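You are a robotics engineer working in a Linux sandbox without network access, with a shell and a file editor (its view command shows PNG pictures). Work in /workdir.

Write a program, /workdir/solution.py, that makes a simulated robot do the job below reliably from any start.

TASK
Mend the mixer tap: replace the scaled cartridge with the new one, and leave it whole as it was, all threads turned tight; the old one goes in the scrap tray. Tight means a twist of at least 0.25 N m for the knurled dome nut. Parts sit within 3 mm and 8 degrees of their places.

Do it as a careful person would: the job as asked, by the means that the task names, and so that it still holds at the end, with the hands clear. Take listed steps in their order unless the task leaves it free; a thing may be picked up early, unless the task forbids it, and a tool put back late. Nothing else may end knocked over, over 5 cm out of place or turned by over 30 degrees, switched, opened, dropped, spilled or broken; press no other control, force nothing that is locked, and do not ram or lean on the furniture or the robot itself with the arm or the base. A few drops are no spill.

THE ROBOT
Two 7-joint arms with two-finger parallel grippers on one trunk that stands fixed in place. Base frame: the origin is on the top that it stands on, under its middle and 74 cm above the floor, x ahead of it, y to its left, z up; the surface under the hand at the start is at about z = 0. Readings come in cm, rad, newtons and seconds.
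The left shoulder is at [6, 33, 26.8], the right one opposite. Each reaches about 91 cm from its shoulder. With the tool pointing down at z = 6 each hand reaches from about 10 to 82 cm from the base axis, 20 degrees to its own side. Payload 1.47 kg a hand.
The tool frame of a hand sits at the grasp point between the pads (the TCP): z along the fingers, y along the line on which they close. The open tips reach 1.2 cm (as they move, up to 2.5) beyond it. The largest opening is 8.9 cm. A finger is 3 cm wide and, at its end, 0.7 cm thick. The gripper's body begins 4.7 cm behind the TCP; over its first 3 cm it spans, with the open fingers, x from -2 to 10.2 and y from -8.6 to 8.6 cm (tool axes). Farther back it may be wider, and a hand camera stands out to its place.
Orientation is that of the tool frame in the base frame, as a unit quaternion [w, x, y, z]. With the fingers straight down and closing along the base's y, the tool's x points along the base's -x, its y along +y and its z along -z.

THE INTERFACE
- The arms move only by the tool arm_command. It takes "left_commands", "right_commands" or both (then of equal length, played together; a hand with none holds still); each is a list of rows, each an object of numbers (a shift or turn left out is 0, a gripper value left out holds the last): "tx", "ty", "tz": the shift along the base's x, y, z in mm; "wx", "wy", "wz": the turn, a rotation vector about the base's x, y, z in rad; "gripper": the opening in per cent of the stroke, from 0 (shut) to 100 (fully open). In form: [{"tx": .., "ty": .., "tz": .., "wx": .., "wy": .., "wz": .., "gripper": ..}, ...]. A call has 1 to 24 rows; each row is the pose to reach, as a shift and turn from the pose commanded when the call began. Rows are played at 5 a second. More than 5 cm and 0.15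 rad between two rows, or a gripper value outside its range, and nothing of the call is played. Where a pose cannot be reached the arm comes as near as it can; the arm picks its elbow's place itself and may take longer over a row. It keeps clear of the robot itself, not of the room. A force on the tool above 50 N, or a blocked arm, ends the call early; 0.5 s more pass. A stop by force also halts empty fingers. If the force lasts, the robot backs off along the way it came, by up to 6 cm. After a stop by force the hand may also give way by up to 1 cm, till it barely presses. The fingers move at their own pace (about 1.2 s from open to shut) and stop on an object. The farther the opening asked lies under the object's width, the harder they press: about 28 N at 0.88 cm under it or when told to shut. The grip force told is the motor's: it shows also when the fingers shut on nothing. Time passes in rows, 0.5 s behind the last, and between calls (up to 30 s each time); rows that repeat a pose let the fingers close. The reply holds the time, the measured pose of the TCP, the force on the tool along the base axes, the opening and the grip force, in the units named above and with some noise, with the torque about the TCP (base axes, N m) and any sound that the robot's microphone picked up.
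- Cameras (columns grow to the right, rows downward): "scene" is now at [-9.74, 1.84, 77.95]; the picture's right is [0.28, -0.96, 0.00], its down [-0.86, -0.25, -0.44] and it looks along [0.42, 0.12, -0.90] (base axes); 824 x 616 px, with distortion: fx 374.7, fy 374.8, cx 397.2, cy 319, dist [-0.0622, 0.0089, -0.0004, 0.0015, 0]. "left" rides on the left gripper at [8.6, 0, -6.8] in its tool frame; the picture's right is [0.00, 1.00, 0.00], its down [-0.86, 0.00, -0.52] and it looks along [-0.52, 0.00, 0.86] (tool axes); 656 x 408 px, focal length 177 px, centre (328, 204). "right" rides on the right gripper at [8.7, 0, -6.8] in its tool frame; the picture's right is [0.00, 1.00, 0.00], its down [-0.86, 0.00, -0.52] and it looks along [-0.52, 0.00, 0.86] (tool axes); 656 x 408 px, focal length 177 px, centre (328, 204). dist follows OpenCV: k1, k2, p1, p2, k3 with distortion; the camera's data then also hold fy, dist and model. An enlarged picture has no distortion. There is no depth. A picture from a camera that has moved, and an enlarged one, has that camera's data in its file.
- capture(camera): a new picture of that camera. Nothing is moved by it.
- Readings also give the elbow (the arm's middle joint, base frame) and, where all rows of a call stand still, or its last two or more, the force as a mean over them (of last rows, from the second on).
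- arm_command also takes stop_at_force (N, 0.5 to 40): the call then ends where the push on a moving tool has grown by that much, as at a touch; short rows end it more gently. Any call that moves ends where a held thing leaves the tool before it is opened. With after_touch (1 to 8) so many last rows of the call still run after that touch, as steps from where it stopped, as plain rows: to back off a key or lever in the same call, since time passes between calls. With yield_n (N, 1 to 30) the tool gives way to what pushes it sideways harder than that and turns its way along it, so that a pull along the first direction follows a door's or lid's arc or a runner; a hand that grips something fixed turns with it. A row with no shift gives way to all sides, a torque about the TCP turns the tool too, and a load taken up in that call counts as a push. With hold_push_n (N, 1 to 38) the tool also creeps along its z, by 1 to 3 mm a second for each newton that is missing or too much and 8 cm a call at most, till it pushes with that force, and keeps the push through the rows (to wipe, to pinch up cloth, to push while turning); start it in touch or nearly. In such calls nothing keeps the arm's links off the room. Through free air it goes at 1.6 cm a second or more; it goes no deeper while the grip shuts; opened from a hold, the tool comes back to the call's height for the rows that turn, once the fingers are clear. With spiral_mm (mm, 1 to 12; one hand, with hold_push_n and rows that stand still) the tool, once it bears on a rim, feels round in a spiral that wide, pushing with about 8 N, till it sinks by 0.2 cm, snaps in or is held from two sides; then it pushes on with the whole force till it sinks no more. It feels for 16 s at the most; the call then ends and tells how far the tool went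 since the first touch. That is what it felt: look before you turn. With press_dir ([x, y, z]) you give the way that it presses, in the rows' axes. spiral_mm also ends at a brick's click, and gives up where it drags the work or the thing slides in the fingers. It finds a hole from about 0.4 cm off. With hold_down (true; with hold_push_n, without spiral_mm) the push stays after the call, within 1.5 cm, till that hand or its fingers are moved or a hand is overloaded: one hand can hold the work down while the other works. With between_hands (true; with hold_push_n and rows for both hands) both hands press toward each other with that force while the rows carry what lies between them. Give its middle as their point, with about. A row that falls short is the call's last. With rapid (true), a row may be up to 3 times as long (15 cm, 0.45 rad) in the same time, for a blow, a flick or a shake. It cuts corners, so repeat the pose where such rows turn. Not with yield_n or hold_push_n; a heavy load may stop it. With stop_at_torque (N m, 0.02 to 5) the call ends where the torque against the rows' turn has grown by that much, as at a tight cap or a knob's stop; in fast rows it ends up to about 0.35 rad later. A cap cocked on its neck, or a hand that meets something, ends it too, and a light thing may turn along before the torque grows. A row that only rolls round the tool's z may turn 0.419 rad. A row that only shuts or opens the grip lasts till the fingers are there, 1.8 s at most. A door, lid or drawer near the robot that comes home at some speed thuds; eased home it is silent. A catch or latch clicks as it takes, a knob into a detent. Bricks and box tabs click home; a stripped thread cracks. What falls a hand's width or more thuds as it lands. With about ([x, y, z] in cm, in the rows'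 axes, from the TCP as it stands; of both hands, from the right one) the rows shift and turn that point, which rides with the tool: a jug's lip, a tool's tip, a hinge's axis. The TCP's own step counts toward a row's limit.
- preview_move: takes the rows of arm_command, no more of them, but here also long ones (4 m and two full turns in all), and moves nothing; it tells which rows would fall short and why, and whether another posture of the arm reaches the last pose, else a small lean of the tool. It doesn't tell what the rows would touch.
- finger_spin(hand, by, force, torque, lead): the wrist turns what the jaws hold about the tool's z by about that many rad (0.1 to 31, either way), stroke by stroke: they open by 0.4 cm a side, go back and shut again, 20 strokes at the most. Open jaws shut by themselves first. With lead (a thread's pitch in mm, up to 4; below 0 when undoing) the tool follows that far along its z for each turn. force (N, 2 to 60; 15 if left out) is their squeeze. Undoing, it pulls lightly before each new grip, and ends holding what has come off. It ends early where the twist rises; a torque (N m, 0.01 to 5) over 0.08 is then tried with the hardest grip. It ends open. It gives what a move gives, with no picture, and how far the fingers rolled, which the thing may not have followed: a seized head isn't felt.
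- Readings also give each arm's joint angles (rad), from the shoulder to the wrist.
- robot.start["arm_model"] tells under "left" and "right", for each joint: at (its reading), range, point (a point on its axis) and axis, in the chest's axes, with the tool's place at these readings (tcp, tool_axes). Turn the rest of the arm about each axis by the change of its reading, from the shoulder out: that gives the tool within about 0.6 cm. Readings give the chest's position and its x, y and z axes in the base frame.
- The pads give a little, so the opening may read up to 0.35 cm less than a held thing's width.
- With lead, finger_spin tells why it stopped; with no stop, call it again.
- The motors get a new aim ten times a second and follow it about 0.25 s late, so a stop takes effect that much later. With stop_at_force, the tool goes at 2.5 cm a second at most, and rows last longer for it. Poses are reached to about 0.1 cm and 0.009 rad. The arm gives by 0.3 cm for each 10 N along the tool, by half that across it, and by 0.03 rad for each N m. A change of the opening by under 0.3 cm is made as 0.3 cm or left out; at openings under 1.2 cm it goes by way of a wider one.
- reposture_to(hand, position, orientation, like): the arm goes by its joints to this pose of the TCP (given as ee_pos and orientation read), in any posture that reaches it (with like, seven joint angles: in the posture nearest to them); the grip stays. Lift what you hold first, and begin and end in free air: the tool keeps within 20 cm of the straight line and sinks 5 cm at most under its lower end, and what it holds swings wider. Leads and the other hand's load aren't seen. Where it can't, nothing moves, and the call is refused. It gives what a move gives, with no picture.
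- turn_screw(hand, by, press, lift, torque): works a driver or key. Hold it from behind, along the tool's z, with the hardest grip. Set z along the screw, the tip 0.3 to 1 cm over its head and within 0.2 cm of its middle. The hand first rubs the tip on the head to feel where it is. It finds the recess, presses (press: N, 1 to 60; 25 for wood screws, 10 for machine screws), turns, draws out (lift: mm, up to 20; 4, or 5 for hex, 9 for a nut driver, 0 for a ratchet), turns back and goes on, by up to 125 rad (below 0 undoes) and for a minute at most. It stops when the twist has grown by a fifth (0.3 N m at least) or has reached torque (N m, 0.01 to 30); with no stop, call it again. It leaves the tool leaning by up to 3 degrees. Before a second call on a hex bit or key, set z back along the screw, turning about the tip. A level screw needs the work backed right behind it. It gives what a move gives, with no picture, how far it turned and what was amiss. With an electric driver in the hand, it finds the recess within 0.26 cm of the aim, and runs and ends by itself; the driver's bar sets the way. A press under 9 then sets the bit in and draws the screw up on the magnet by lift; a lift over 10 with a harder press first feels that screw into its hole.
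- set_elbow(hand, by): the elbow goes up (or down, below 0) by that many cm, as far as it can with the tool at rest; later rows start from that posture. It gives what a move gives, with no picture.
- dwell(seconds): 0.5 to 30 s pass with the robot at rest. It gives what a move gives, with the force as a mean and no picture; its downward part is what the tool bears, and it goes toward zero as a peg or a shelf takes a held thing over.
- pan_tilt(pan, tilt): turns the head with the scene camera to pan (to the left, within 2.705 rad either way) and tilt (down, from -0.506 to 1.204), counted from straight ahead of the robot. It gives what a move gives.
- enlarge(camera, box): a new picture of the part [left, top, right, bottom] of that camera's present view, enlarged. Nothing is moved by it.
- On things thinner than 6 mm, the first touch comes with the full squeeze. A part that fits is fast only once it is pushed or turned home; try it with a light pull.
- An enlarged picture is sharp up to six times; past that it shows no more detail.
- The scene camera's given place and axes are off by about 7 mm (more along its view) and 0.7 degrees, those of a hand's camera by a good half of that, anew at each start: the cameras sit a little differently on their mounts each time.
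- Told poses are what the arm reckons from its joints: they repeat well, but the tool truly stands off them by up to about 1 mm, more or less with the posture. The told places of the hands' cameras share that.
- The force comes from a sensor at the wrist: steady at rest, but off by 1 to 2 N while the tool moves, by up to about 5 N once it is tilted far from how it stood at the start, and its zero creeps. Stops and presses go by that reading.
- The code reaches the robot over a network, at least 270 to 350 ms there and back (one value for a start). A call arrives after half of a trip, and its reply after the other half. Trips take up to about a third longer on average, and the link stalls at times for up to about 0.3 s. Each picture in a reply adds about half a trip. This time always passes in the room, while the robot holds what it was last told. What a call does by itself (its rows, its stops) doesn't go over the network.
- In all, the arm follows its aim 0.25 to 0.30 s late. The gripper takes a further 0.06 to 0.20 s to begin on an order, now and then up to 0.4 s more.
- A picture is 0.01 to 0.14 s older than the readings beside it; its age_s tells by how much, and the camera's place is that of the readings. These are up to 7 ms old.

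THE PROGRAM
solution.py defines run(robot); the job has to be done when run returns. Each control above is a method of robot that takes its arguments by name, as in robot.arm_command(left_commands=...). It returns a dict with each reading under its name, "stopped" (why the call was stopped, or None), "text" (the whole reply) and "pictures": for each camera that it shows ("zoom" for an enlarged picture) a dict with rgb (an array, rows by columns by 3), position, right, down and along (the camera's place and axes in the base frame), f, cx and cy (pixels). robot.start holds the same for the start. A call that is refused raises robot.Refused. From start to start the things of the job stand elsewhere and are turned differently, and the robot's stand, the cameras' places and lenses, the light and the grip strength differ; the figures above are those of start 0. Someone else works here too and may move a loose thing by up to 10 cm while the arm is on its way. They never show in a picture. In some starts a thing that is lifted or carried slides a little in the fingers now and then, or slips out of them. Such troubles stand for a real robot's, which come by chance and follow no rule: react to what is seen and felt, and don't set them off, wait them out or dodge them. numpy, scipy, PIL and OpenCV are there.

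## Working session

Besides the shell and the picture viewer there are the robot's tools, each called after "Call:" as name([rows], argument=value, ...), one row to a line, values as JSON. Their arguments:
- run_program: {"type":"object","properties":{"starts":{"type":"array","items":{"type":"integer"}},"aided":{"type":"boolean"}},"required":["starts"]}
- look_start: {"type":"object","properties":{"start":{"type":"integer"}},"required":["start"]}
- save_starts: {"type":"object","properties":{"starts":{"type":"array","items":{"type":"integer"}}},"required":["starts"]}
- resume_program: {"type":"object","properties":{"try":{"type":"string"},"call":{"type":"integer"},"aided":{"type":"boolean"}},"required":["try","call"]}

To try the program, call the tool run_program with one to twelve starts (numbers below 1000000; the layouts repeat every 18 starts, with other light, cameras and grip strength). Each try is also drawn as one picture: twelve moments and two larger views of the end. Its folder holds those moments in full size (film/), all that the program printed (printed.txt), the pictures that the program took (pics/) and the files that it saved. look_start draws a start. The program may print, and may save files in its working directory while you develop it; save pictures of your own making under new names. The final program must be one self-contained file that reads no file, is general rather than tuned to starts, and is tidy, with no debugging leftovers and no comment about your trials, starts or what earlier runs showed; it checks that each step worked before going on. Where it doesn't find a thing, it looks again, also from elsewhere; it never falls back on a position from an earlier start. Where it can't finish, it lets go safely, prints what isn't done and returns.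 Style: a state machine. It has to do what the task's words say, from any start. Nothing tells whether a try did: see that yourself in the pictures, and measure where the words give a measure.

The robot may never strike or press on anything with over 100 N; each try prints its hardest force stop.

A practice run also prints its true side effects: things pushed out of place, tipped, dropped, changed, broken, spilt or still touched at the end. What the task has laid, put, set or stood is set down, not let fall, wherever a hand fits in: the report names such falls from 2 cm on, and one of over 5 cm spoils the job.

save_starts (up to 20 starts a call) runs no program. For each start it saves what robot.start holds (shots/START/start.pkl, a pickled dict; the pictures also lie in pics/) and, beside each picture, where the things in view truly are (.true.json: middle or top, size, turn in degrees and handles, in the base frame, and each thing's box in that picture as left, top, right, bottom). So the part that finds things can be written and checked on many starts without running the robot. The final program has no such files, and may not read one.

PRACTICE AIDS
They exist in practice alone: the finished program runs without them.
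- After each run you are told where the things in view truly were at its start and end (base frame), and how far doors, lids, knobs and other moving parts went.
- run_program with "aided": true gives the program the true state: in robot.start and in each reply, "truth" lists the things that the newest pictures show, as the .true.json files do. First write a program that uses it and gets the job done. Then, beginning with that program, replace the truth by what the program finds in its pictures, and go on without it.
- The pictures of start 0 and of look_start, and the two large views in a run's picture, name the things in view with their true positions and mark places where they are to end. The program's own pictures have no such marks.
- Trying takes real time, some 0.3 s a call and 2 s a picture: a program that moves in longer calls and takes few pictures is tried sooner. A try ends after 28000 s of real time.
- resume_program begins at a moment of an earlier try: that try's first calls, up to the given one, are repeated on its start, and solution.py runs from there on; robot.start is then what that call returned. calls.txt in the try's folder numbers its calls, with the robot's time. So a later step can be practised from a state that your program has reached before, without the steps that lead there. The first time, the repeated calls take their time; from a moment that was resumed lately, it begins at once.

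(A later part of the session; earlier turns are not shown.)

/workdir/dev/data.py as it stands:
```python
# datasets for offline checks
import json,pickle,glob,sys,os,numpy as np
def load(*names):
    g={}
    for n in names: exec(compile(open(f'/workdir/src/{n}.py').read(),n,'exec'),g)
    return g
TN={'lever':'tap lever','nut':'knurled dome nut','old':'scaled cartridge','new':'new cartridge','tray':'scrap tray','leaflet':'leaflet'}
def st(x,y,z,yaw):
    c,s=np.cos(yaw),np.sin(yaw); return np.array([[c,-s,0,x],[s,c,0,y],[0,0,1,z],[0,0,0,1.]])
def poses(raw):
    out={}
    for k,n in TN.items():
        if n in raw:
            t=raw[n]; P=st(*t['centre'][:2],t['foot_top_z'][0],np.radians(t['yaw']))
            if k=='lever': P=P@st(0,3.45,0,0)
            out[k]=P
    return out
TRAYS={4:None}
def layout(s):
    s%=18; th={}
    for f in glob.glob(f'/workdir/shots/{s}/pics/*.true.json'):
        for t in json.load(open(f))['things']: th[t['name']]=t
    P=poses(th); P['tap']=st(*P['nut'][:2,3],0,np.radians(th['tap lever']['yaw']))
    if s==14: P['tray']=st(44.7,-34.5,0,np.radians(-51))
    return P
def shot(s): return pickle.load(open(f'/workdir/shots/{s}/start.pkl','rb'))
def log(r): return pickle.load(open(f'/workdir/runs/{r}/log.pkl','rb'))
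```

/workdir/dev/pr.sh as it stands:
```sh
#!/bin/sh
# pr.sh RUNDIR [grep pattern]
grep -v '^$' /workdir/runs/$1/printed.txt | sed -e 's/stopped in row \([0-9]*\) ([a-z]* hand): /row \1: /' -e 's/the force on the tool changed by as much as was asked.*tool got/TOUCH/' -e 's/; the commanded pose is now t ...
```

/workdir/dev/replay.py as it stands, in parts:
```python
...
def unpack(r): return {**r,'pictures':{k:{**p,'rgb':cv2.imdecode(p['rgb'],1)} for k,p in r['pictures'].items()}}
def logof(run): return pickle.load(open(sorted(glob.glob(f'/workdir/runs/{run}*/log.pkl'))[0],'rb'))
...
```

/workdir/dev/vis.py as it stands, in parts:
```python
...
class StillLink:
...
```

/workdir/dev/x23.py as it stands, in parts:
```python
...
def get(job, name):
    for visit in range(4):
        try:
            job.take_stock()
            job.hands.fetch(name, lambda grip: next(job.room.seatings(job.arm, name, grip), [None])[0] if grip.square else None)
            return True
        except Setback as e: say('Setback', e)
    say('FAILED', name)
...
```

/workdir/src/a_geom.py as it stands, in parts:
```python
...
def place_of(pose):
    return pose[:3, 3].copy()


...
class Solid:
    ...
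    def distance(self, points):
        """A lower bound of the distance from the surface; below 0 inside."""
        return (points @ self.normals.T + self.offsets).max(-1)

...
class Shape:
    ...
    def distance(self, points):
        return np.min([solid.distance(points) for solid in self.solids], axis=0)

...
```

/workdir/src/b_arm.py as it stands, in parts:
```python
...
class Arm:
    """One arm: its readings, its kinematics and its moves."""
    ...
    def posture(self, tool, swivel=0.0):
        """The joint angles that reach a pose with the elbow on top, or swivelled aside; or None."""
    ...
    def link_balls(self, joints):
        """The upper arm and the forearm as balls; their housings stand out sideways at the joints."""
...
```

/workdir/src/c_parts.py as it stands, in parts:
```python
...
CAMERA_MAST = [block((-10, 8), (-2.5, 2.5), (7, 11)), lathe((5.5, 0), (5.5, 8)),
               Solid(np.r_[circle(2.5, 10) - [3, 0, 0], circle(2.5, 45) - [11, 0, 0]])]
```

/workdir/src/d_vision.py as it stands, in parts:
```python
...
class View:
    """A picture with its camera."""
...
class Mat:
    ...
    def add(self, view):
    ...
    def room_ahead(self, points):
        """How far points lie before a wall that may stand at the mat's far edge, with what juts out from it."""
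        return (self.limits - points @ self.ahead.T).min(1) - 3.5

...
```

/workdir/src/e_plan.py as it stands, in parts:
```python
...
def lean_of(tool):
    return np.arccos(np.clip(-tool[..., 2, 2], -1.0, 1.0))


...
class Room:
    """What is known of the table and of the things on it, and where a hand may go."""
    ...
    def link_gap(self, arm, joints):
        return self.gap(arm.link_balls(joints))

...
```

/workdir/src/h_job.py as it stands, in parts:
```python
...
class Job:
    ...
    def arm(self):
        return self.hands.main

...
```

```bash
cd /workdir; dev/pr.sh 034_start16 | grep -v 'stroke done' | sed -n '/DROP/,$p' | cut -c1-170 | awk '!/preview/ || c++<6' | head -90
```

```text
[61 t96] DROP lever [-0.01  0.   16.91] -> [ 7.6  -8.36  2.1 ] (166, [-0.9, 5.1], 13)
[61 t96] == take_stock cpu 16
[66 t102]   examine leaflet right merit 0.75 at [52.62  0.    0.  ] yaw -150 tilt 0 | err [-0.17 -0.01 -0.13] 0deg truetilt 0
[70 t102]   examine lever right merit 0.10 at [28.04 14.86 13.06] yaw -46 tilt 3 | err [-0.82  8.33 13.86] -14deg truetilt 166 BAD
[71 t102]   examine lever right merit 0.65 at [23.9   0.82  2.42] yaw -32 tilt 170 | err [-0.49 -0.15  0.5 ] -0deg truetilt 166 BAD
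[72 t102]   examine lever right merit 0.59 at [23.93  0.83  2.47] yaw -32 tilt 169 | err [-0.47 -0.12  0.54] -0deg truetilt 166 BAD
[73 t102]   examine lever scene merit 0.64 at [23.67  2.22  2.67] yaw -34 tilt 175 | err [-0.65  1.08  0.89] -2deg truetilt 166 BAD
[73 t102]   seek lever merit 0.65
[77 t120]   examine lever right merit 0.88 at [24.11  0.78  2.53] yaw -33 tilt 169 | err [-0.25 -0.18  0.59] -1deg truetilt 166 BAD
[83 t132]  right took lever lean 4 roll -0.1 w 3.79 square False
[84 t134]   park lever stance 174
[89 t142]   load lever seen True at [40.92 11.8  10.64] yaw -69 tilt 171 | err [ 0.02 -0.25  0.86] -0deg truetilt 171 BAD
[92 t148]     right stopped: row 6: TOUCH p [40.61, 11.75, 2.85] F [0.2, 1.2, -0.1] w 3.79
[92 t148]   lowered lever to [40.66 11.76  2.72] left -0.00
[95 t151]   examine lever right merit 0.51 at [40.76 11.72  2.72] yaw -70 tilt 175 | err [ 0.09 -0.28  0.83] -1deg truetilt 176 BAD
[103 t165]  right took lever lean 49 roll -0.4 w 3.76 square False
[104 t166]   park lever stance 72
[110 t175]   load lever seen True at [27.86  3.1  14.91] yaw -56 tilt 72 | err [0.25 0.12 1.13] 0deg truetilt 72 BAD
[113 t181]     right stopped: row 6: TOUCH p [28.45, 3.39, 7.92] F [0.1, 0.1, -0.4] w 3.76
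[113 t181]   lowered lever to [27.84  3.05  7.36] left 0.04
[116 t184]   examine lever right merit 0.02 at [24.33  1.51 -0.02] yaw 120 tilt 0 | err [ 0.49  0.21 -0.02] 175deg truetilt 0 BAD
[120 t184]   examine lever right merit 0.10 at [16.73  1.13  3.12] yaw -73 tilt 175 | err [-6.74 -0.74  0.35] -18deg truetilt 0 BAD
[121 t184]   examine lever right merit 0.04 at [30.02  4.97  2.61] yaw -4 tilt 175 | err [ 3.49  5.49 -0.08] 51deg truetilt 0 BAD
[122 t184]   examine lever right merit 0.08 at [16.48  1.2   3.1 ] yaw -73 tilt 174 | err [-6.96 -0.71  0.39] -18deg truetilt 0 BAD
[123 t184]   examine lever scene merit 0.63 at [28.95  6.2   0.03] yaw -55 tilt 0 | err [-0.63  1.21  0.02] 0deg truetilt 0 BAD
[123 t184]   seek lever merit 0.63
[129 t204]   examine lever right merit 0.76 at [29.62  4.78 -0.08] yaw -55 tilt 3 | err [-0.01 -0.07 -0.17] -0deg truetilt 0
[135 t214]   examine lever right merit 0.71 at [29.63  4.89  0.02] yaw -56 tilt 0 | err [ 0.03 -0.04  0.02] -1deg truetilt 0
[138 t220]  right took lever lean 0 roll -0.5 w 2.21 square False
[139 t222]   park lever stance 0
[144 t226]   load lever seen True at [40.08 11.7   7.46] yaw -38 tilt 0 | err [ 0.   -0.1   0.06] -1deg truetilt 0
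[147 t232]     right stopped: row 7: TOUCH p [37.56, 8.41, 4.04] F [-0.2, -0.1, 0.1] w 2.21
[147 t232]   lowered lever to [40.06 11.71  0.  ] left -0.06
[150 t235]   examine lever right merit 0.68 at [40.2  11.76  0.  ] yaw -37 tilt 0 | err [ 0.05 -0.05 -0.  ] -0deg truetilt 0
[154 t239]   examine lever right merit 0.69 at [40.21 11.75  0.02] yaw -37 tilt 0 | err [ 0.05 -0.06  0.02] -0deg truetilt 0
[157 t246]  right took lever lean 0 roll 0.0 w 3.79 square True
[158 t247] RECOVERED lever
[163 t254]     right stopped: None ['heard: thud'] p [26.46, 14.19, 19.14] F [0.0, 0.4, 0.2] w 4.51
[167 t261] DROP lever [ 0.66 -1.19 16.42] -> [13.25 -3.55  1.3 ] (176, [-0.8, 3.4], -3)
[167 t261] == take_stock cpu 46
[172 t267]   examine leaflet right merit 0.66 at [52.64 -0.01  0.02] yaw -150 tilt 0 | err [-0.17 -0.03 -0.09] 0deg truetilt 0
[176 t267]   examine lever right merit 0.01 at [27.18 15.34 15.42] yaw -26 tilt 0 | err [-7.96  8.55 16.22] 22deg truetilt 176 BAD
[177 t267]   examine lever right merit 0.77 at [30.84  1.15  2.71] yaw -49 tilt 176 | err [-0.1  -0.06  0.82] -1deg truetilt 176 BAD
[177 t267]   seek lever merit 0.77
[181 t282]   examine lever right merit 0.69 at [30.89  1.23  2.71] yaw -49 tilt 176 | err [-0.05  0.02  0.82] -1deg truetilt 176 BAD
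[187 t295]  right took lever lean 11 roll 0.3 w 3.76 square False
[188 t296]   park lever stance 180
[194 t318]   load lever seen True at [41.87 10.37 10.79] yaw -40 tilt 180 | err [0.02 0.02 0.1 ] 0deg truetilt 180
[197 t324]     right stopped: row 8: TOUCH p [41.93, 10.92, 3.26] F [0.2, 0.9, 0.5] w 3.76
[197 t324]   lowered lever to [41.83 10.38  3.35] left -0.70
[200 t327]   examine lever right merit 0.76 at [41.78 10.36  2.71] yaw -41 tilt 176 | err [0.04 0.05 0.83] 0deg truetilt 176 BAD
[210 t347]  right took lever lean 42 roll -0.8 w 3.76 square False
[211 t348]   park lever stance 81
[217 t360]   load lever seen True at [ 28.7  -20.44  15.05] yaw 19 tilt 81 | err [ 0.47 -0.02  0.92] -1deg truetilt 81 BAD
[220 t366]     right stopped: row 6: TOUCH p [28.34, -19.72, 7.89] F [0.2, 1.0, -0.3] w 3.76
[220 t366]   lowered lever to [ 28.67 -20.37   7.51] left 0.08
[223 t369]   examine lever right merit 0.08 at [ 33.14 -26.85  -0.31] yaw -120 tilt 8 | err [11.08 -4.78  0.23] 54deg truetilt 176 BAD
[227 t369]   examine lever right merit 0.65 at [ 18.92 -17.07   2.77] yaw 170 tilt 176 | err [-0.59  0.08  0.87] -16deg truetilt 176 BAD
[228 t369]   examine lever right merit 0.65 at [ 18.92 -17.07   2.77] yaw 170 tilt 176 | err [-0.58  0.08  0.86] -16deg truetilt 176 BAD
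[229 t369]   examine lever right merit 0.12 at [ 16.97 -21.21   0.49] yaw 6 tilt 18 | err [-2.28 -4.29  0.69] -180deg truetilt 176 BAD
[230 t369]   examine lever scene merit 0.84 at [ 18.16 -15.94   2.71] yaw -174 tilt 176 | err [-1.02  1.21  0.8 ] -0deg truetilt 176 BAD
[230 t369]   seek lever merit 0.84
[236 t392]   examine lever right merit 0.72 at [ 18.74 -17.15   2.7 ] yaw -174 tilt 175 | err [-0.44 -0.02  0.82] -0deg truetilt 176 BAD
[242 t405]  right took lever lean 12 roll 0.6 w 3.79 square False
[243 t406]   park lever stance 180
[249 t428]   load lever seen True at [41.13 10.33 10.95] yaw 113 tilt 180 | err [-0.04  0.1   0.12] 0deg truetilt 179
[252 t435]     right stopped: row 8: TOUCH p [41.43, 10.42, 3.13] F [0.5, 0.8, 0.2] w 3.79
[252 t435]   lowered lever to [41.14 10.31  3.35] left -0.58
[255 t438]   examine lever right merit 0.68 at [41.3  10.3   2.71] yaw 113 tilt 175 | err [-0.09  0.04  0.82] -0deg truetilt 176 BAD
[263 t456]  right took lever lean 26 roll 2.5 w 3.79 square False
[264 t457]   park lever stance 90
[271 t474]   load lever seen True at [18.82 23.8   9.36] yaw -44 tilt 90 | err [-0.4  -0.42 -0.13] 0deg truetilt 90 BAD
[273 t478] Setback a move was stopped: out of reach
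[273 t478] == take_stock cpu 105
[275 t480]   park lever stance 90
[276 t480]    preview: right hand would fall short: row 4 (row 4: the arm would meet the robot's body; short by 0.9 cm and 0.0 rad; another posture of the arm reaches the
[277 t480]    preview: right hand would fall short: row 19, 20, 21, 22, 23, 24 (row 19: the arm would meet the robot's body; short by 3.7 cm and 0.087 rad; another postur
[278 t480]    preview: right hand would fall short: row 20, 23, 24 (row 20: the arm would meet the robot's body; short by 1.6 cm and 0.017 rad; another posture of the arm
[279 t480]    preview: right hand would fall short: row 7, 8, 9, 10, 11, 12, 13, 14, 15, 16, 17, 18, 19, 20, 21, 22, 23, 24 (row 7: the arm would meet the robot's body; s
[280 t480]    preview: right hand would fall short: row 7, 8, 9, 10, 11, 12, 13, 14, 15, 16, 17, 18, 19, 20, 21, 22, 23, 24 (row 7: the arm would meet the robot's body; s
[281 t480]    preview: right hand would fall short: row 15, 16, 17, 18, 19, 20, 21, 22, 23, 24 (row 15: the arm would meet the robot's body; short by 1.2 cm and 0.017 rad
[283 t480] Setback there is no way to bring the lever to its place
[283 t480] == take_stock cpu 111
[285 t490]   park lever stance 90
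[293 t490] Setback there is no way to bring the lever to its place
[293 t490] == take_stock cpu 116
[295 t500]   park lever stance 90
[303 t500] Setback there is no way to bring the lever to its place
[303 t500] FAILED lever
[303 t500] END cpu 121
```

```bash
cd /workdir; dev/pr.sh 034_start17 | grep -v 'stroke done' | sed -n '/DROP/,$p' | cut -c1-170 | awk '!/preview/ || c++<4' | head -90
```

```text
[59 t100] DROP lever [-3.48 -0.02 16.35] -> [-17.6    6.85   1.7 ] (0, [0.0, 3.4], 136)
[59 t100] == take_stock cpu 17
[65 t109]   examine leaflet left merit 0.46 at [49.02  1.39  0.18] yaw -94 tilt 1 | err [ 0.05 -0.64 -0.  ] -0deg truetilt 0
[69 t109]   examine lever left merit 0.10 at [17.37  9.97 16.58] yaw 10 tilt 0 | err [ 17.59 -10.27  16.58] -126deg truetilt 0 BAD
[70 t109]   examine lever scene merit 0.94 at [-0.95 14.61 -0.  ] yaw 136 tilt 0 | err [ 1.02  0.15 -0.01] -0deg truetilt 0 BAD
[70 t109]   seek lever merit 0.94
[76 t130]   examine lever left merit 0.77 at [-1.98 14.48  0.01] yaw 135 tilt 0 | err [ 0.02 -0.01  0.01] -1deg truetilt 0
[77 t130]    preview: left hand would fall short: row 12, 13, 14, 15, 16, 17, 18, 19, 20, 21, 22, 23, 24 (row 12: the arm would meet the robot's body; short by 0.4 cm and
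[81 t138]   examine lever left merit 0.67 at [-2.05 14.46  0.03] yaw 136 tilt 0 | err [-0.08  0.01  0.03] -0deg truetilt 0
[84 t145]  left took lever lean 7 roll -0.3 w 3.8 square False
[85 t146]   park lever stance 0
[86 t146]    preview: left hand would fall short: row 6, 7, 8, 9, 10 (row 6: the arm would meet the robot's body; short by 2.6 cm and 0.175 rad; another posture of the ar
[87 t146]    preview: left hand would fall short: row 7, 8 (row 7: the arm would meet the robot's body; short by 2.5 cm and 0.07 rad; another posture of the arm reaches t
[88 t146]    preview: left hand would fall short: row 6, 7, 8, 9 (row 6: the arm would meet the robot's body; short by 1.9 cm and 0.157 rad; another posture of the arm re
[97 t146] Setback there is no way to bring the lever to its place
[97 t146] == take_stock cpu 29
[99 t155]     left stopped: row 3: the held thing left the tool p [-2.24, 14.3, 8.24] F [0.2, -0.4, -0.2] w 0.53
[100 t158] Setback the lever slipped out of the fingers
[100 t158] == take_stock cpu 29
[114 t158]   examine leaflet left merit 0.09 at [44.33 11.53  0.06] yaw -18 tilt 0
[118 t158]   examine leaflet scene merit 0.87 at [50.57  1.93 -0.04] yaw -94 tilt 1
[118 t158]   seek leaflet merit 0.87
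[119 t158]   examine lever left merit 0.72 at [-2.72 15.81  0.75] yaw 96 tilt 22 | err [-0.01 -0.39  2.63] -1deg truetilt 22 BAD
[119 t158]   seek lever merit 0.72
[123 t183]   examine lever left merit 0.84 at [-2.71 15.82  0.72] yaw 96 tilt 22 | err [ 0.01 -0.39  2.6 ] -1deg truetilt 22 BAD
[132 t195]   examine lever left merit 0.62 at [-2.75 15.84  0.73] yaw 96 tilt 22 | err [-0.04 -0.39  2.61] -1deg truetilt 22 BAD
[135 t201]  left took lever lean 15 roll -0.8 w 3.8 square False
[136 t203]   park lever stance 0
[155 t222]   load lever seen True at [34.75 21.73  7.43] yaw -166 tilt 0 | err [ 0.05 -0.16 -0.08] -0deg truetilt 0
[158 t228]     left stopped: row 6: TOUCH p [34.91, 21.15, 3.29] F [0.7, 0.5, 0.5] w 3.8
[158 t228]   lowered lever to [34.83 21.7   0.  ] left -0.04
[161 t231]   examine lever left merit 0.54 at [34.77 21.73 -0.  ] yaw -166 tilt 0 | err [-0.05 -0.06 -0.  ] -0deg truetilt 0
[167 t243]   examine lever left merit 0.92 at [34.74 21.75  0.  ] yaw -166 tilt 0 | err [-0.08 -0.05  0.  ] -0deg truetilt 0
[170 t250]  left took lever lean 0 roll 2.2 w 3.8 square True
[171 t251] RECOVERED lever
[177 t264]     left stopped: None ['heard: thud'] p [15.0, 10.64, 18.58] F [0.3, 0.2, 0.2] w 4.53
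[181 t270] DROP lever [-3.01  0.6  15.82] -> [-28.4    1.34   1.6 ] (90, [-0.8, 4.0], -56)
[181 t270] == take_stock cpu 47
[187 t279]   examine leaflet left merit 0.87 at [48.99  1.97  0.22] yaw -94 tilt 1 | err [-0.03 -0.06  0.05] 0deg truetilt 0
[190 t279]   examine lever left merit 0.01 at [17.51  9.75 12.23] yaw 34 tilt 0 | err [29.85 -4.58 13.03] 90deg truetilt 90 BAD
[191 t279]   examine lever left merit 0.17 at [ 8.75 45.85  1.88] yaw 121 tilt 90 | err [22.29 32.68  0.79] 177deg truetilt 90 BAD
[192 t279]   examine lever left merit 0.17 at [ 8.06 46.88  1.89] yaw 121 tilt 90 | err [21.6  33.71  0.8 ] 177deg truetilt 90 BAD
[193 t279]   examine lever scene merit 0.07 at [-6.39  9.33  2.69] yaw 41 tilt 175 | err [1.62 0.7  0.8 ] 97deg truetilt 90 BAD
[193 t279]   seek lever merit 0.17
[202 t302]   examine lever left merit 0.04 at [16.98  9.88 15.52] yaw 17 tilt 0 | err [28.23 -4.89 16.32] 73deg truetilt 90 BAD
[203 t302]   examine lever left merit 0.16 at [-9.87 14.96  1.9 ] yaw -32 tilt 90 | err [-3.26  3.32  0.8 ] 24deg truetilt 90 BAD
[204 t302]   examine lever left merit 0.04 at [-0.42 29.61  0.71] yaw -163 tilt 22 | err [ 9.07 21.94  0.79] -107deg truetilt 90 BAD
[205 t302]   examine lever left merit 0.03 at [-0.77 33.55 -0.03] yaw 33 tilt 0 | err [11.52 19.18  0.77] 89deg truetilt 90 BAD
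[205 t302]   seek lever merit 0.16
[237 t339]   swarm lever n3 merit 0.48 [0.16 0.3  0.53] at [-7.25  9.44  1.78] yaw -107 tilt 75 | err [-0.21 -0.49  0.57] -51deg truetilt 90 BAD
[238 t339]   examine lever left merit 0.11 at [-15.47  12.32   2.31] yaw -159 tilt 109 | err [-1.77 -0.46  0.28] -103deg truetilt 90 BAD
[238 t339]   look_round lever near [-10.  10.   2.] merit 0.48 at [-7.25  9.44  1.78] yaw -107 tilt 75 | err [-0.21 -0.49  0.57] -51deg truetilt 90 BAD
[246 t366]  left took lever lean 43 roll -0.9 w 0.85 square False
[247 t367]   park lever stance 21
[247 t367] Setback there is no way to bring the lever to its place
[247 t367] == take_stock cpu 87
[249 t378]   park lever stance 21
[251 t378] Setback there is no way to bring the lever to its place
[251 t378] == take_stock cpu 100
[253 t393]   park lever stance 21
[255 t404] Setback a move was stopped: out of reach
[255 t404] == take_stock cpu 107
[256 t406]   park lever stance 21
[266 t419]   load lever seen True at [29.98 29.82  9.51] yaw -54 tilt 87 | err [ 0.15 -0.19  0.13] -131deg truetilt 89
[269 t424]     left stopped: row 1: TOUCH p [33.16, 25.69, 4.58] F [2.3, 3.9, 6.6] w 0.85
[269 t424]   lowered lever to [29.82 30.03  2.75] left 1.42
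[269 t424] Setback something is in the way of the lever
[269 t424] FAILED lever
[269 t424] END cpu 109
.                                                                                                                                                                         
```

```bash
cd /workdir; cat dev/k1.py; cat dev/replay.py; cat dev/fake.py
```

```text
from replay import *
np.set_printoptions(precision=2,suppress=True,linewidth=190,legacy='1.25')
L=logof(sys.argv[1])
for i in map(int,sys.argv[2:]):
    n,a,r=L[i]; side='left' if 'left_commands' in a or a.get('hand')=='left' else 'right'
    rows=a.get(side+'_commands')
    print(i,n,{k:v for k,v in a.items() if 'commands' not in k},rows and (len(rows),{k:round(v,2) for k,v in rows[-1].items() if abs(v)>.005 or k=='gripper'}),'->',r.get(side+'_ee_pos'),r.get(side+'_ft_force'),r.get(side+'_moment'),r.get(side+'_grip_width'))
# replays a logged run through the present sources: replay.py RUN [last call]
import sys,pickle,glob,cv2,numpy as np
def unpack(r): return {**r,'pictures':{k:{**p,'rgb':cv2.imdecode(p['rgb'],1)} for k,p in r['pictures'].items()}}
def logof(run): return pickle.load(open(sorted(glob.glob(f'/workdir/runs/{run}*/log.pkl'))[0],'rb'))
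class Stop(BaseException): pass
class Replay:
    class Refused(Exception): pass
    def __init__(s,run,last=10**9): s.log=logof(run); s.start=unpack(s.log[0][2]); s.i=0; s.last=last
    def __getattr__(s,name):
        def f(**a):
            if name=='reposture_to' and s.log[s.i+1][0]!=name: return unpack([e for e in s.log[:s.i+1] if 'left_ee_pos' in e[2]][-1][2])
            s.i+=1
            while s.i<len(s.log) and s.log[s.i][0]=='reposture_to'!=name: s.i+=1
            if s.i<len(s.log)-3 and s.log[s.i][0]!=name:
                for k in (1,2):
                    if s.log[s.i+k][0]==name: s.i+=k; break
                else:
                    if name=='arm_command': s.i-=1; return unpack([e for e in s.log[:s.i+1] if 'left_ee_pos' in e[2]][-1][2])
            if s.i>=min(len(s.log),s.last): raise Stop('end')
            if s.log[s.i][0]!=name: raise Stop(f'call {s.i}: {name} instead of {s.log[s.i][0]}')
            return unpack(s.log[s.i][2])
        return f
def program(hooks=True):
    g={}
    for f in sorted(glob.glob('/workdir/src/*.py'))+['/workdir/dev/hooks.py']*hooks: exec(compile(open(f).read(),f,'exec'),g)
    return g
def go(g,run,last=10**9):
    r=Replay(run,last)
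    if 'note' in g: g['note'](r.start); g['LOG'].clear(); g['LOG'].append(None)
    job=g['Job'](r)
    try: job.run()
    except Stop as e: print('stop:',e)
    return job,r
if __name__=='__main__': go(program(),sys.argv[1],*map(int,sys.argv[2:]))
# kinematic stand-in for the robot: checks planning and job logic offline (vision = truth)
import sys,time,copy,traceback; sys.path.insert(0,'/workdir/dev')
import vis; from vis import *
G=Job.run.__globals__
class Fake:
    class Refused(Exception): pass
    def __init__(s,n,verbose=False):
        s.start=shot(n); s.now={k:v for k,v in s.start.items()}; l=StillLink(s.start); s.model={a:Arm(l,a) for a in('left','right')}
        s.cmd={a:m.pose for a,m in s.model.items()}; s.t=0; s.calls=Counter(); s.verbose=verbose
        lay=layout(n); s.true={k:lay[k] for k in('tap','tray','new','leaflet') if k in lay}
        if 'tray' not in s.true: s.true['tray']={4:standing(25,3,0,.3),9:standing(40,-45,0,.3),15:standing(20,0,0,.3)}[n%18]
        for k in('old','nut','lever'): s.true[k]=s.true['tap']@shift(z=SEAT_HEIGHT[k])
        s.true['whole']=s.true['tap']; s.mingap=99
    def reply(s,text='',stopped=None): return {**s.now,'t':s.t,'text':text,'stopped':stopped,'pictures':{}}
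    def poses(s,side,rows):
        out=[]
        for r in rows:
            P=turn(r['wx'],r['wy'],r['wz'])@s.cmd[side]; P[:3,3]=s.cmd[side][:3,3]+np.array([r['tx'],r['ty'],r['tz']])/10; out.append(P)
        return out
    def set(s,side,P):
        s.cmd[side]=P; s.now[side+'_ee_pos']=list(P[:3,3]); s.now[side+'_orientation']=list(np.roll(Rotation.from_matrix(P[:3,:3]).as_quat(),1))
        j=s.model[side].posture(P)
        if j is not None: s.now[side+'_joint angles']=list(j)
    def arm_command(s,left_commands=None,right_commands=None,**o):
        side='left' if left_commands else 'right'; rows=left_commands or right_commands; ps=s.poses(side,rows); s.t+=.2*len(rows)+.8
        for a,b in zip([s.cmd[side]]+ps,ps):
            d,an=apart(a,b)
            if d>5 or an>(.419 if abs(a[2,2]-b[2,2])<1e-3 and d<.1 else .15): raise s.Refused(f'row too long {d:.1f} {an:.2f}')
        j=np.array(s.now[side+'_joint angles']); m=s.model[side]
        for P in ps:
            for _ in range(3): j=m.nearer(j,P)[0]
            if hasattr(s,'room') and s.room.mat.limits.any(): s.mingap=min(s.mingap,s.room.link_gap(m,j))
            s.calls['swivel']=max(s.calls['swivel'],round(abs(j[2]),2))
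        s.set(side,ps[-1]); s.now[side+'_joint angles']=list(j); s.calls['moves']+=1
        if 'gripper' in rows[-1]: s.now[side+'_grip_width']=rows[-1]['gripper']*STROKE/100 or s.width
        return s.reply()
    def preview_move(s,left_commands=None,right_commands=None):
        side='left' if left_commands else 'right'; ps=s.poses(side,left_commands or right_commands); s.t+=.3
        old=G['ROLL_LIMIT']; G['ROLL_LIMIT']=3.0; bad=[p for p in ps[::2]+ps[-1:] if apart(p,s.model[side].rest_tool)[0]>12 and s.model[side].posture(p) is None]; G['ROLL_LIMIT']=old
        if bad and s.verbose: print('      preview short',place_of(bad[0]))
        s.calls['short']+=bool(bad)
        return s.reply('fall short' if bad else 'ok')
    def reposture_to(s,hand,like,**k): s.t+=1; s.calls['rep']+=1; s.now[hand+'_joint angles']=like; return s.reply()
    def dwell(s,seconds): return s.reply()
    def pan_tilt(s,**k): return s.reply()
def install(job,fake,events):
    room,eyes,hands=job.room,job.eyes,job.hands; true=fake.true; fake.room=room
    def sighting(name,guess):
        P=true[name]
        if guess is not None: P=min((P@turn(z=a) for a in ALIKE_TURNS.get(name,[0])),key=lambda e:apart(e,guess)[1])
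        return Sighting(.9,P)
    eyes.wide=lambda c:View(fake.start['pictures'][c]); eyes.close_up=lambda *a:None
    eyes.examine=lambda n,c,g:sighting(n,g) if apart(true[n],g)[0]<4 else Sighting(0,g); eyes.seek=lambda n,g:sighting(n,g)
    eyes.shows_mat=lambda *a:True; eyes.measure_load=lambda a:True
    eyes.calibrate=lambda side,sh,shots:(eyes.calibrated.add(side),fake.calls.update(shots=len(shots)),true['tap'])[2]
    close_on=hands.close_on
    def close(arm,name,grip):
        fake.width=grip.width; close_on(arm,name,grip); fake.width=0
        if fake.verbose: print(f'   {fake.t:.0f} {arm.side} takes {name} at',place_of(true[name]),'tilt',round(np.degrees(tilt_of(true[name]))),'lean',round(np.degrees(lean_of(arm.pose))),'roll',round(arm.roll(arm.pose),1),'w',grip.width)
    hands.close_on=close
    def feel(arm,goal,force,step=.3):
        down=arm.held and goal[2,3]<arm.aim[2,3]-.5
        arm.line(shift(z=1.0)@goal if down else goal,step); return bool(down) or force==3
    hands.feel=feel; hands.press=lambda arm,enough:job.link.sounds.append('heard: snap')
    def und(s): fake.calls[f'range{s.way} {s.last-s.first:.1f}']=round(s.arm.roll(s.axis),1); s.roll(s.last,.4); fake.width=5.25; s.grip_anew(); fake.width=0; return .5
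    G['Strokes'].undo=G['Strokes'].tighten=und
    release=hands.release
    def rel(arm):
        n=arm.held; P=arm.load_pose
        if not room.over_tap(P):
            t=np.degrees(tilt_of(P)); m=carry(P,SHAPES[n].middle); z=room.ground([m],n)[0,2]
            if t<35: Q=turn(z=yaw_of(P))
            elif n=='lever': Q=min(TOPPLED[n],key=lambda r:apart(r,P)[1])
            else: Q=level_stance(n,P)
            P=shift(*m[:2],z)@SHAPES[n].grounded(Q@shift(*-np.zeros(3)))
        true[n]=P; release(arm); fake.calls['puts']+=1
        if fake.verbose: print(f'   {fake.t:.0f} puts {n} at',place_of(P),'tilt',round(np.degrees(tilt_of(arm.aim@inverse(np.eye(4))))),round(np.degrees(tilt_of(P))))
    hands.release=rel
    for state,f in events.items():
        def wrap(state=state,f=f,old=getattr(job,state),done=[]):
            if not done: done.append(1); f(job,fake)
            return old()
        setattr(job,state,wrap)
def play(n,events={},verbose=False):
    fake=Fake(n,verbose); fake.width=0; job=Job(fake); install(job,fake,events); t0=time.time(); out=[]
    G['print']=lambda *a:(out.append(' '.join(map(str,a))),verbose and print(*a))
    try: job.run()
    except Exception: out.append(traceback.format_exc()[-900:])
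    print(n,job.arm.side,'idle',place_of(job.room.other(job.arm).pose),job.room.other(job.arm).reading('joint angles')[:3],f'gap {fake.mingap:.1f} sim {fake.t:.0f}s cpu {time.time()-t0:.0f}s',dict(fake.calls),out[:3],out[3:][-1:],flush=True)
    return job,fake
if __name__=='__main__':
    for n in map(int,sys.argv[1:]): play(n,verbose=len(sys.argv)<4)
```

View /workdir/runs/034_start1/film.png

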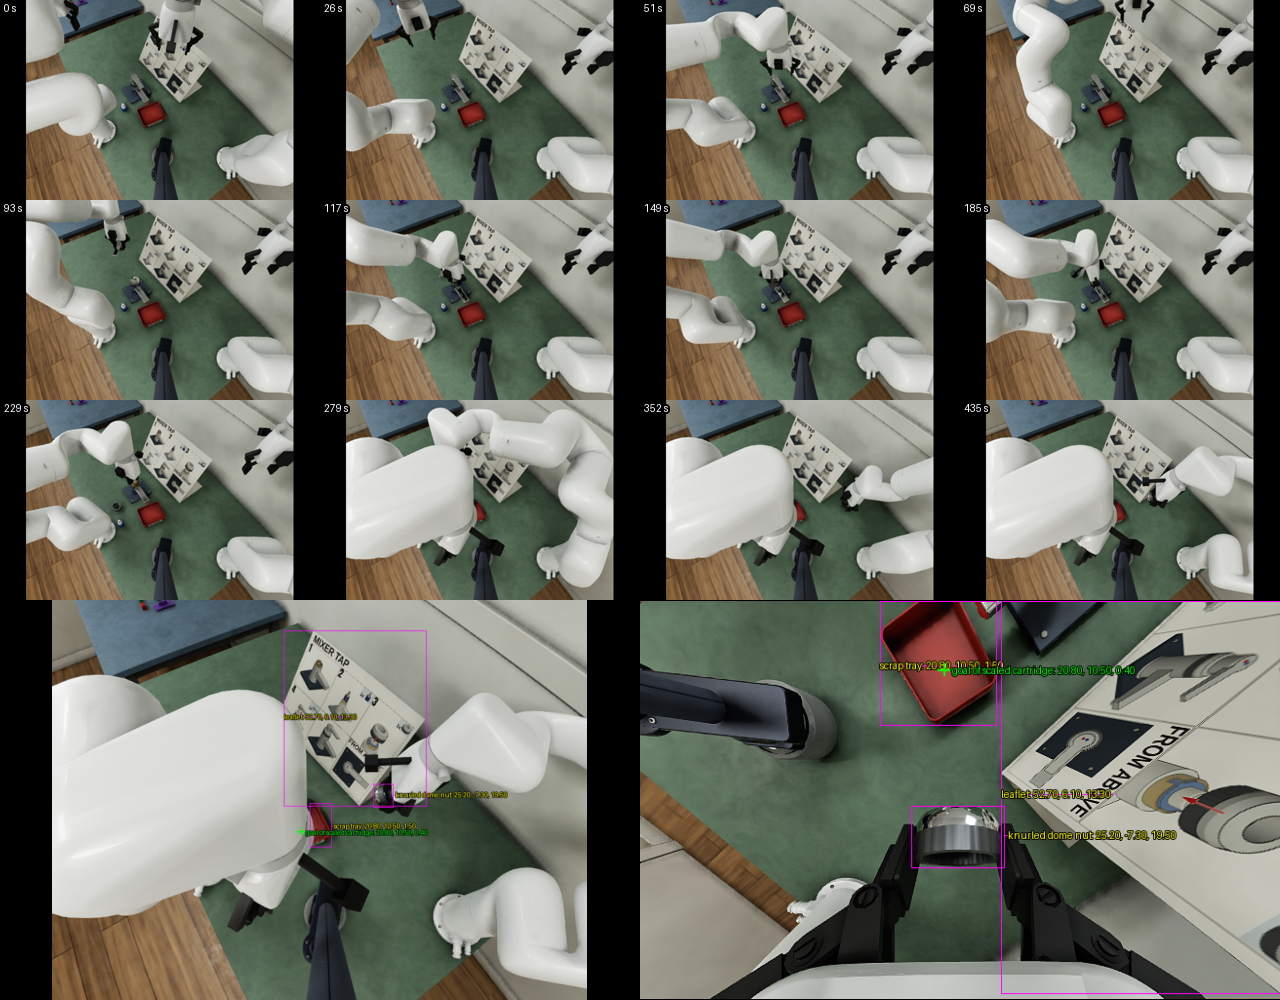

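```bash
cd /workdir/dev; cat vis.py | head -60; grep -n "class Mat" -A60 ../src/d_vision.py | head -90
```

```text
import sys,time; sys.path.insert(0,'/workdir/dev')
from data import *
globals().update(load(*[os.path.basename(f)[:-3] for f in sorted(glob.glob('/workdir/src/*.py'))]))
np.set_printoptions(precision=2,suppress=True,linewidth=190,legacy='1.25')
class StillLink:
    def __init__(s,start): s.now=start; s.pictures=dict(start['pictures']); s.sounds=[]
def world(start):
    l=StillLink(start); arms=[Arm(l,s) for s in ('right','left')]; room=Room(arms); return l,room,Eyes(l,room)
def draw(view,items,hidden=lambda v,p:np.zeros(len(p),bool),k=1.0,text=''):
    im=cv2.resize(np.ascontiguousarray(view.rgb[...,::-1]),None,fx=k,fy=k,interpolation=cv2.INTER_CUBIC)
    for n,P in items:
        sh=SHAPES[n] if isinstance(n,str) else n
        p,t=sh.edges(carry(inverse(P),view.eye)); p=carry(P,p); t=t@P[:3,:3].T
        if not len(p): continue
        ok=~hidden(view,p)
        for u in view.project(p[ok]): cv2.circle(im,tuple(np.round(((u+.5)*k-.5)*16).astype(int).clip(-30000,30000)),int(16*1.2),(0,255,255),-1,cv2.LINE_AA,4)
    cv2.putText(im,text,(3,16),cv2.FONT_HERSHEY_SIMPLEX,0.6,(255,0,255),2)
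    return im
def sheet(ims,cols,out='/workdir/dev/m.png',w=None):
    w=w or ims[0].shape[1]; ims=[cv2.resize(i,(w,int(w*i.shape[0]/i.shape[1])),interpolation=cv2.INTER_AREA) for i in ims]
    h=max(i.shape[0] for i in ims); ims=[np.pad(i,((0,h-i.shape[0]),(0,0),(0,0))) for i in ims]
    while len(ims)%cols: ims.append(np.zeros_like(ims[0]))
    cv2.imwrite(out,np.vstack([np.hstack(ims[k:k+cols]) for k in range(0,len(ims),cols)]))
def err(n,P,T):
    d=min((inverse(T)@P@turn(z=a) for a in ALIKE_TURNS.get(n,[0,np.pi] if n=='tray' else [0])),key=lambda d:np.linalg.norm(rotvec_of(d)))
    return f"{carry(P,SHAPES[n].middle)-carry(T,SHAPES[n].middle)}{np.degrees(rotvec_of(d)).round(0)}"
389:class Mat:
390-    """A map of where the table's green mat has been seen."""
391-
392-    CELL, LOW, HIGH = 0.5, np.array([-20.0, -95.0]), np.array([100.0, 95.0])
393-
394-    def __init__(self):
395-        xs, ys = (np.arange(low, high, self.CELL) for low, high in zip(self.LOW, self.HIGH))
396-        self.points = grid(xs, ys, [0]).reshape(len(xs), len(ys), 3)
397-        self.seen = np.zeros(self.points.shape[:2], bool)
398-        self.depth = np.zeros(self.seen.shape)
399-        bearings = np.radians(np.arange(-45, 46, 15))
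400-        self.ahead = np.c_[np.cos(bearings), np.sin(bearings), 0 * bearings]
401-        self.limits = np.zeros(len(bearings))
402-
403-    def add(self, view):
404-        pixels = view.project(self.points)
405-        green = (view.sample(view.colours["green"], pixels) > 0.9) & view.shows(pixels, 3)
406-        self.seen |= ndimage.binary_opening(green, iterations=4)
407-        labels, count = ndimage.label(self.seen)
408-        if count:
409-            table = labels == 1 + np.argmax(np.bincount(labels.ravel())[1:])
410-            self.limits = (self.points[table] @ self.ahead.T).max(0)
411-            hull = cv2.convexHull(np.argwhere(table)[:, ::-1].astype(np.int32))
412-            inside = cv2.fillConvexPoly(np.zeros(table.shape, np.uint8), hull, 1)
413-            self.depth = ndimage.distance_transform_edt(np.pad(inside, 1))[1:-1, 1:-1] * self.CELL
414-
415-    def room_ahead(self, points):
416-        """How far points lie before a wall that may stand at the mat's far edge, with what juts out from it."""
417-        return (self.limits - points @ self.ahead.T).min(1) - 3.5
418-
419-    def margin(self, points):
420-        """How far points lie inside the mat's edge."""
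421-        cells = np.clip(np.round((points[..., :2] - self.LOW) / self.CELL), 0, np.array(self.depth.shape) - 1).astype(int)
422-        return self.depth[cells[..., 0], cells[..., 1]]
423-
424-    def places(self, step, centre=(0, 0), radius=np.inf):
425-        """Points on the mat, a step apart."""
426-        every = max(1, round(step / self.CELL))
427-        points = self.points[::every, ::every][self.depth[::every, ::every] > 0]
428-        return points[np.linalg.norm(points[:, :2] - np.asarray(centre)[:2], axis=1) < radius]
```

```bash
cd /workdir/dev; cat > a1.py <<'E'
# a1.py RUN first last : joints and model gaps of logged calls
import sys; from vis import *; from replay import logof, unpack
run=sys.argv[1]; L=logof(run); S=pickle.load(open(glob.glob(f'/workdir/runs/{run}*/seen.pkl')[0],'rb'))
st=unpack(L[0][2]); l=StillLink(st); arms=[Arm(l,a) for a in('right','left')]; room=Room(arms)
for c in('scene','left','right'): room.mat.add(View(st['pictures'][c]))
for i in range(int(sys.argv[2]),int(sys.argv[3])):
    n,a,r=L[i]
    if n in('capture','enlarge'): continue
    side='left' if 'left_commands' in a or a.get('hand')=='left' else 'right'; arm=arms[side=='left']
    if n=='preview_move': print(i,'preview',r['text'][:260].replace('\n',' ')); continue
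    l.now=r; room.poses=[s for s in S if s[1]<=i][-1][3]; b=arm.link_balls(arm.joints); P=arm.posture(arm.pose)
    mast=min((s.distance(b[:,:3])-b[:,3]).min() for s in CAMERA_MAST)
    print(i,n[:9],side,len(a.get(side+'_commands',[])),place_of(arm.pose),'lean',round(np.degrees(lean_of(arm.pose))),'j',arm.joints,'gap %.1f wall %.1f mast %.1f'%(room.link_gap(arm,arm.joints),(room.mat.room_ahead(b[:,:3])-b[:,3]).min(),mast),'nat',None if P is None else round(room.link_gap(arm,P),1), r['stopped'] and r['stopped'][:60], r['text'][:200] if 'out of reach' in r['text'] else '')
E
python a1.py 034_start1/ 196 230 2>&1 | cut -c1-260
```

```text
Traceback (most recent call last):
  File "/workdir/dev/a1.py", line 3, in <module>
    run=sys.argv[1]; L=logof(run); S=pickle.load(open(glob.glob(f'/workdir/runs/{run}*/seen.pkl')[0],'rb'))
                       ~~~~~^^^^^
  File "/workdir/dev/replay.py", line 4, in logof
    def logof(run): return pickle.load(open(sorted(glob.glob(f'/workdir/runs/{run}*/log.pkl'))[0],'rb'))
                                            ~~~~~~~~~~~~~~~~~~~~~~~~~~~~~~~~~~~~~~~~~~~~~~~~~~^^^
IndexError: list index out of range
```

```bash
cd /workdir/dev; python a1.py 034_start1 196 230 2>&1 | cut -c1-260; ls ../runs | tail -13; df -h /workdir | tail -1
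```

```text
197 preview every row is in reach
198 arm_comma right 20 [19.62 -9.02 28.86] lean 2 j [ 0.9  -0.68  0.1   2.44  0.08  1.42  0.38] gap 6.0 wall 13.3 mast 17.0 nat 6.0 None 
199 arm_comma right 6 [12.7  -7.92 38.1 ] lean 0 j [ 1.13 -0.71  0.11  2.2   0.07  1.66 -0.09] gap 6.0 wall 10.2 mast 15.1 nat 6.0 None 
200 reposture right 0 [12.71 -7.93 37.95] lean 0 j [ 1.24 -0.72  0.04  2.21  0.03  1.64 -0.03] gap 6.0 wall 8.4 mast 15.7 nat 6.0 None 
201 arm_comma right 1 [12.72 -7.92 37.99] lean 0 j [ 1.24 -0.72  0.04  2.21  0.03  1.64 -0.03] gap 6.0 wall 8.4 mast 15.7 nat 6.0 None 
202 reposture right 0 [12.69 -7.89 37.98] lean 0 j [ 0.59 -0.81  0.41  2.19  0.29  1.72 -0.39] gap 6.0 wall 20.1 mast 12.8 nat 6.0 None 
203 reposture right 0 [12.71 -7.94 37.96] lean 0 j [-0.02 -1.09  0.59  2.15  0.56  1.93 -0.8 ] gap 6.0 wall 20.8 mast 11.5 nat 6.0 None 
204 preview every row is in reach
205 arm_comma left 2 [-0.73  7.91 38.02] lean 0 j [ 0.48 -1.1   0.59  2.15  0.57  1.95 -0.82] gap 6.0 wall 61.9 mast 11.9 nat 6.0 None 
206 reposture left 0 [-0.73  7.87 38.01] lean 0 j [ 1.13 -0.81  0.39  2.19  0.29  1.71 -0.39] gap 6.0 wall 60.4 mast 11.9 nat 6.0 None 
207 reposture left 0 [-0.74  7.92 37.9 ] lean 0 j [ 1.77 -0.72  0.04  2.21  0.02  1.64 -0.03] gap 6.0 wall 55.9 mast 11.7 nat 6.0 None 
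208 arm_comma left 1 [-0.76  7.89 38.  ] lean 0 j [ 1.77 -0.72  0.04  2.21  0.02  1.64 -0.03] gap 6.0 wall 55.9 mast 11.8 nat 6.0 None 
209 reposture left 0 [-0.79  7.85 38.04] lean 0 j [ 1.09 -0.82  0.41  2.19  0.3   1.72 -0.4 ] gap 6.0 wall 60.6 mast 11.9 nat 6.0 None 
210 reposture left 0 [-0.71  7.87 37.96] lean 0 j [ 0.48 -1.1   0.6   2.15  0.57  1.95 -0.82] gap 6.0 wall 61.9 mast 11.9 nat 6.0 None 
211 preview every row is in reach
212 arm_comma right 6 [18.86 -9.22 28.83] lean 9 j [ 0.05 -0.94  0.74  2.37  0.43  1.62 -1.24] gap 6.0 wall 20.8 mast 12.4 nat 6.0 None 
213 reposture right 0 [18.83 -9.18 28.85] lean 9 j [ 0.58 -0.69  0.42  2.4   0.15  1.5  -0.89] gap 6.0 wall 19.7 mast 14.5 nat 6.0 None 
214 reposture right 0 [18.87 -9.19 28.92] lean 9 j [ 1.16 -0.62 -0.    2.4  -0.09  1.49 -0.6 ] gap 6.0 wall 10.1 mast 16.5 nat 6.0 None 
215 arm_comma right 12 [ 31.72 -18.44  23.95] lean 30 j [ 1.15 -0.93 -0.26  2.8  -0.77  1.17 -1.63] gap 6.0 wall 6.0 mast 18.6 nat 6.0 None 
216 reposture right 0 [ 31.7  -18.39  24.04] lean 30 j [ 0.82 -0.9   0.    2.82 -0.54  1.02 -1.82] gap 6.0 wall 13.6 mast 16.6 nat 6.0 None 
217 arm_comma right 6 [ 31.74 -18.37   7.04] lean 30 j [ 0.44 -0.38  0.19  3.01 -1.13  0.36 -1.21] gap 6.0 wall 14.9 mast 14.4 nat 6.0 None 
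218 reposture right 0 [ 31.75 -18.34   7.08] lean 30 j [ 0.6  -0.37  0.02  3.   -1.2   0.42 -1.17] gap 6.0 wall 13.7 mast 14.3 nat 6.0 None 
219 arm_comma right 1 [ 31.74 -18.35   7.07] lean 30 j [ 0.59 -0.37  0.02  3.   -1.2   0.41 -1.17] gap 6.0 wall 13.7 mast 14.3 nat 6.0 None 
220 arm_comma right 5 [ 33.97 -18.96   3.1 ] lean 30 j [ 0.49 -0.09  0.02  2.87 -1.65  0.35 -0.78] gap 6.0 wall 11.0 mast 13.9 nat 6.0 None 
221 arm_comma right 1 [ 33.92 -18.96   3.1 ] lean 30 j [ 0.49 -0.09  0.02  2.87 -1.65  0.35 -0.78] gap 6.0 wall 11.0 mast 13.9 nat 6.0 None 
222 arm_comma right 3 [ 33.88 -18.95   5.61] lean 30 j [ 0.5  -0.23  0.02  2.92 -1.42  0.36 -1.02] gap 6.0 wall 12.0 mast 14.7 nat 6.0 None 
223 preview right hand would fall short: row 20 (row 20: the arm would meet the other arm; short by 0.8 cm and 0.035 rad; another posture of the arm reaches the last pose)
224 preview every row is in reach
225 arm_comma right 20 [26.14 -8.05 16.22] lean 20 j [ 0.91 -0.6  -0.16  2.85  0.28  0.69 -1.1 ] gap 6.0 wall 11.9 mast 17.1 nat 6.0 None 
226 arm_comma right 10 [25.62 -8.47 15.48] lean 19 j [ 1.58 -0.89 -0.92  2.85 -0.61  0.78 -0.45] gap -2.1 wall -2.1 mast 19.9 nat 6.0 stopped in row 1 (right hand): the arm was blocked (forearm  
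227 preview every row is in reach
228 arm_comma right 3 [25.3  -8.53 15.84] lean 18 j [ 1.55 -0.87 -0.87  2.85 -0.56  0.79 -0.48] gap -1.4 wall -1.4 mast 20.4 nat 6.0 stopped in row 3 (right hand): the arm was blocked (forearm  
229 preview every row is in reach
033_start9
034_start1
034_start11
034_start12
034_start13
034_start16
034_start17
034_start2
034_start3
034_start4
034_start6
034_start8
034_start9
/dev/vda        252G  8.6G   73G  11% /
```

```bash
cd /workdir/dev; python a1.py 034_start16 256 278 2>&1 | cut -c1-330
```

```text
256 arm_comma right 20 [39.7   9.66 13.55] lean 19 j [ 0.8   0.38  0.25  1.84 -0.51  1.03 -1.17] gap 6.0 wall 14.9 mast 16.5 nat 6.0 None 
257 arm_comma right 9 [38.59  9.23 13.61] lean 25 j [ 0.61  0.16  0.34  2.26 -0.69  0.44 -2.02] gap 6.0 wall 13.3 mast 15.6 nat 6.0 None 
258 reposture right 0 [38.7   9.22 13.56] lean 25 j [ 0.9   0.15  0.04  2.27 -0.62  0.41 -2.06] gap 6.0 wall 14.6 mast 15.5 nat 6.0 None 
259 arm_comma right 3 [38.67  9.19  7.05] lean 25 j [ 0.94  0.31 -0.04  2.26 -0.85  0.28 -1.83] gap 6.0 wall 15.2 mast 11.2 nat 6.0 None 
260 arm_comma right 1 [38.67  9.2   7.09] lean 25 j [ 0.94  0.31 -0.03  2.26 -0.85  0.28 -1.83] gap 6.0 wall 15.2 mast 11.2 nat 6.0 None 
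261 arm_comma right 5 [40.49  9.94  3.02] lean 25 j [ 0.96  0.46 -0.09  2.17 -0.95  0.21 -1.74] gap 5.8 wall 15.8 mast 13.7 nat 5.7 None 
262 arm_comma right 1 [40.47  9.97  2.98] lean 26 j [ 0.96  0.46 -0.1   2.17 -0.95  0.2  -1.74] gap 5.7 wall 15.9 mast 13.7 nat 5.6 None 
263 arm_comma right 3 [40.47  9.93  5.48] lean 26 j [ 0.92  0.39 -0.04  2.19 -0.88  0.26 -1.83] gap 6.0 wall 15.1 mast 13.1 nat 6.0 None 
264 preview every row is in reach
265 arm_comma right 20 [31.51 17.27 19.23] lean 14 j [ 0.87  0.3   0.17  1.8   0.21  0.99 -1.38] gap 6.0 wall 15.4 mast 16.8 nat 6.0 None 
266 arm_comma right 18 [18.7  23.62 19.28] lean 60 j [ 1.29  0.52  0.52  2.08  1.27 -0.99 -0.76] gap 6.0 wall 19.7 mast 2.0 nat 6.0 None 
267 reposture right 0 [18.7  23.62 19.26] lean 60 j [ 1.29  0.52  0.52  2.08  1.27 -0.99 -0.76] gap 6.0 wall 19.7 mast 2.0 nat 6.0 None 
268 arm_comma right 3 [18.66 23.63 10.27] lean 60 j [ 0.89  1.09  1.02  2.02  0.85 -1.46 -0.86] gap 6.0 wall 19.7 mast 1.9 nat 6.0 None 
271 arm_comma right 1 [18.69 23.61 10.34] lean 60 j [ 0.89  1.08  1.02  2.03  0.86 -1.45 -0.87] gap 6.0 wall 19.7 mast 1.9 nat 6.0 None 
272 arm_comma right 3 [18.67 23.63  5.  ] lean 60 j [ 0.84  1.35  1.07  1.96  0.65 -1.57 -0.95] gap 1.1 wall 19.7 mast -0.3 nat 6.0 None t: 478.0
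left_ee_pos: [28.52, 46.01, 37.99]
left_orientation: [-0.001, 0.966, 0.259, 0.001]
left_ft_force: [-0.1, -0.7, 0.1]
left_moment: [0.1, -0.03, 0.01]
left_grip_width: 8.88
left_grasp_force: 0.0
273 preview every row is in reach
274 arm_comma right 3 [18.65 23.61  7.57] lean 60 j [ 0.86  1.23  1.05  2.    0.75 -1.52 -0.91] gap 3.5 wall 19.7 mast 2.0 nat 6.0 None 
275 preview right hand would fall short: row 4 (row 4: the arm would meet the robot's body; short by 0.9 cm and 0.0 rad; another posture of the arm reaches the last pose)
276 preview right hand would fall short: row 19, 20, 21, 22, 23, 24 (row 19: the arm would meet the robot's body; short by 3.7 cm and 0.087 rad; another posture of the arm reaches the last pose)
277 preview right hand would fall short: row 20, 23, 24 (row 20: the arm would meet the robot's body; short by 1.6 cm and 0.017 rad; another posture of the arm reaches the last pose)
```

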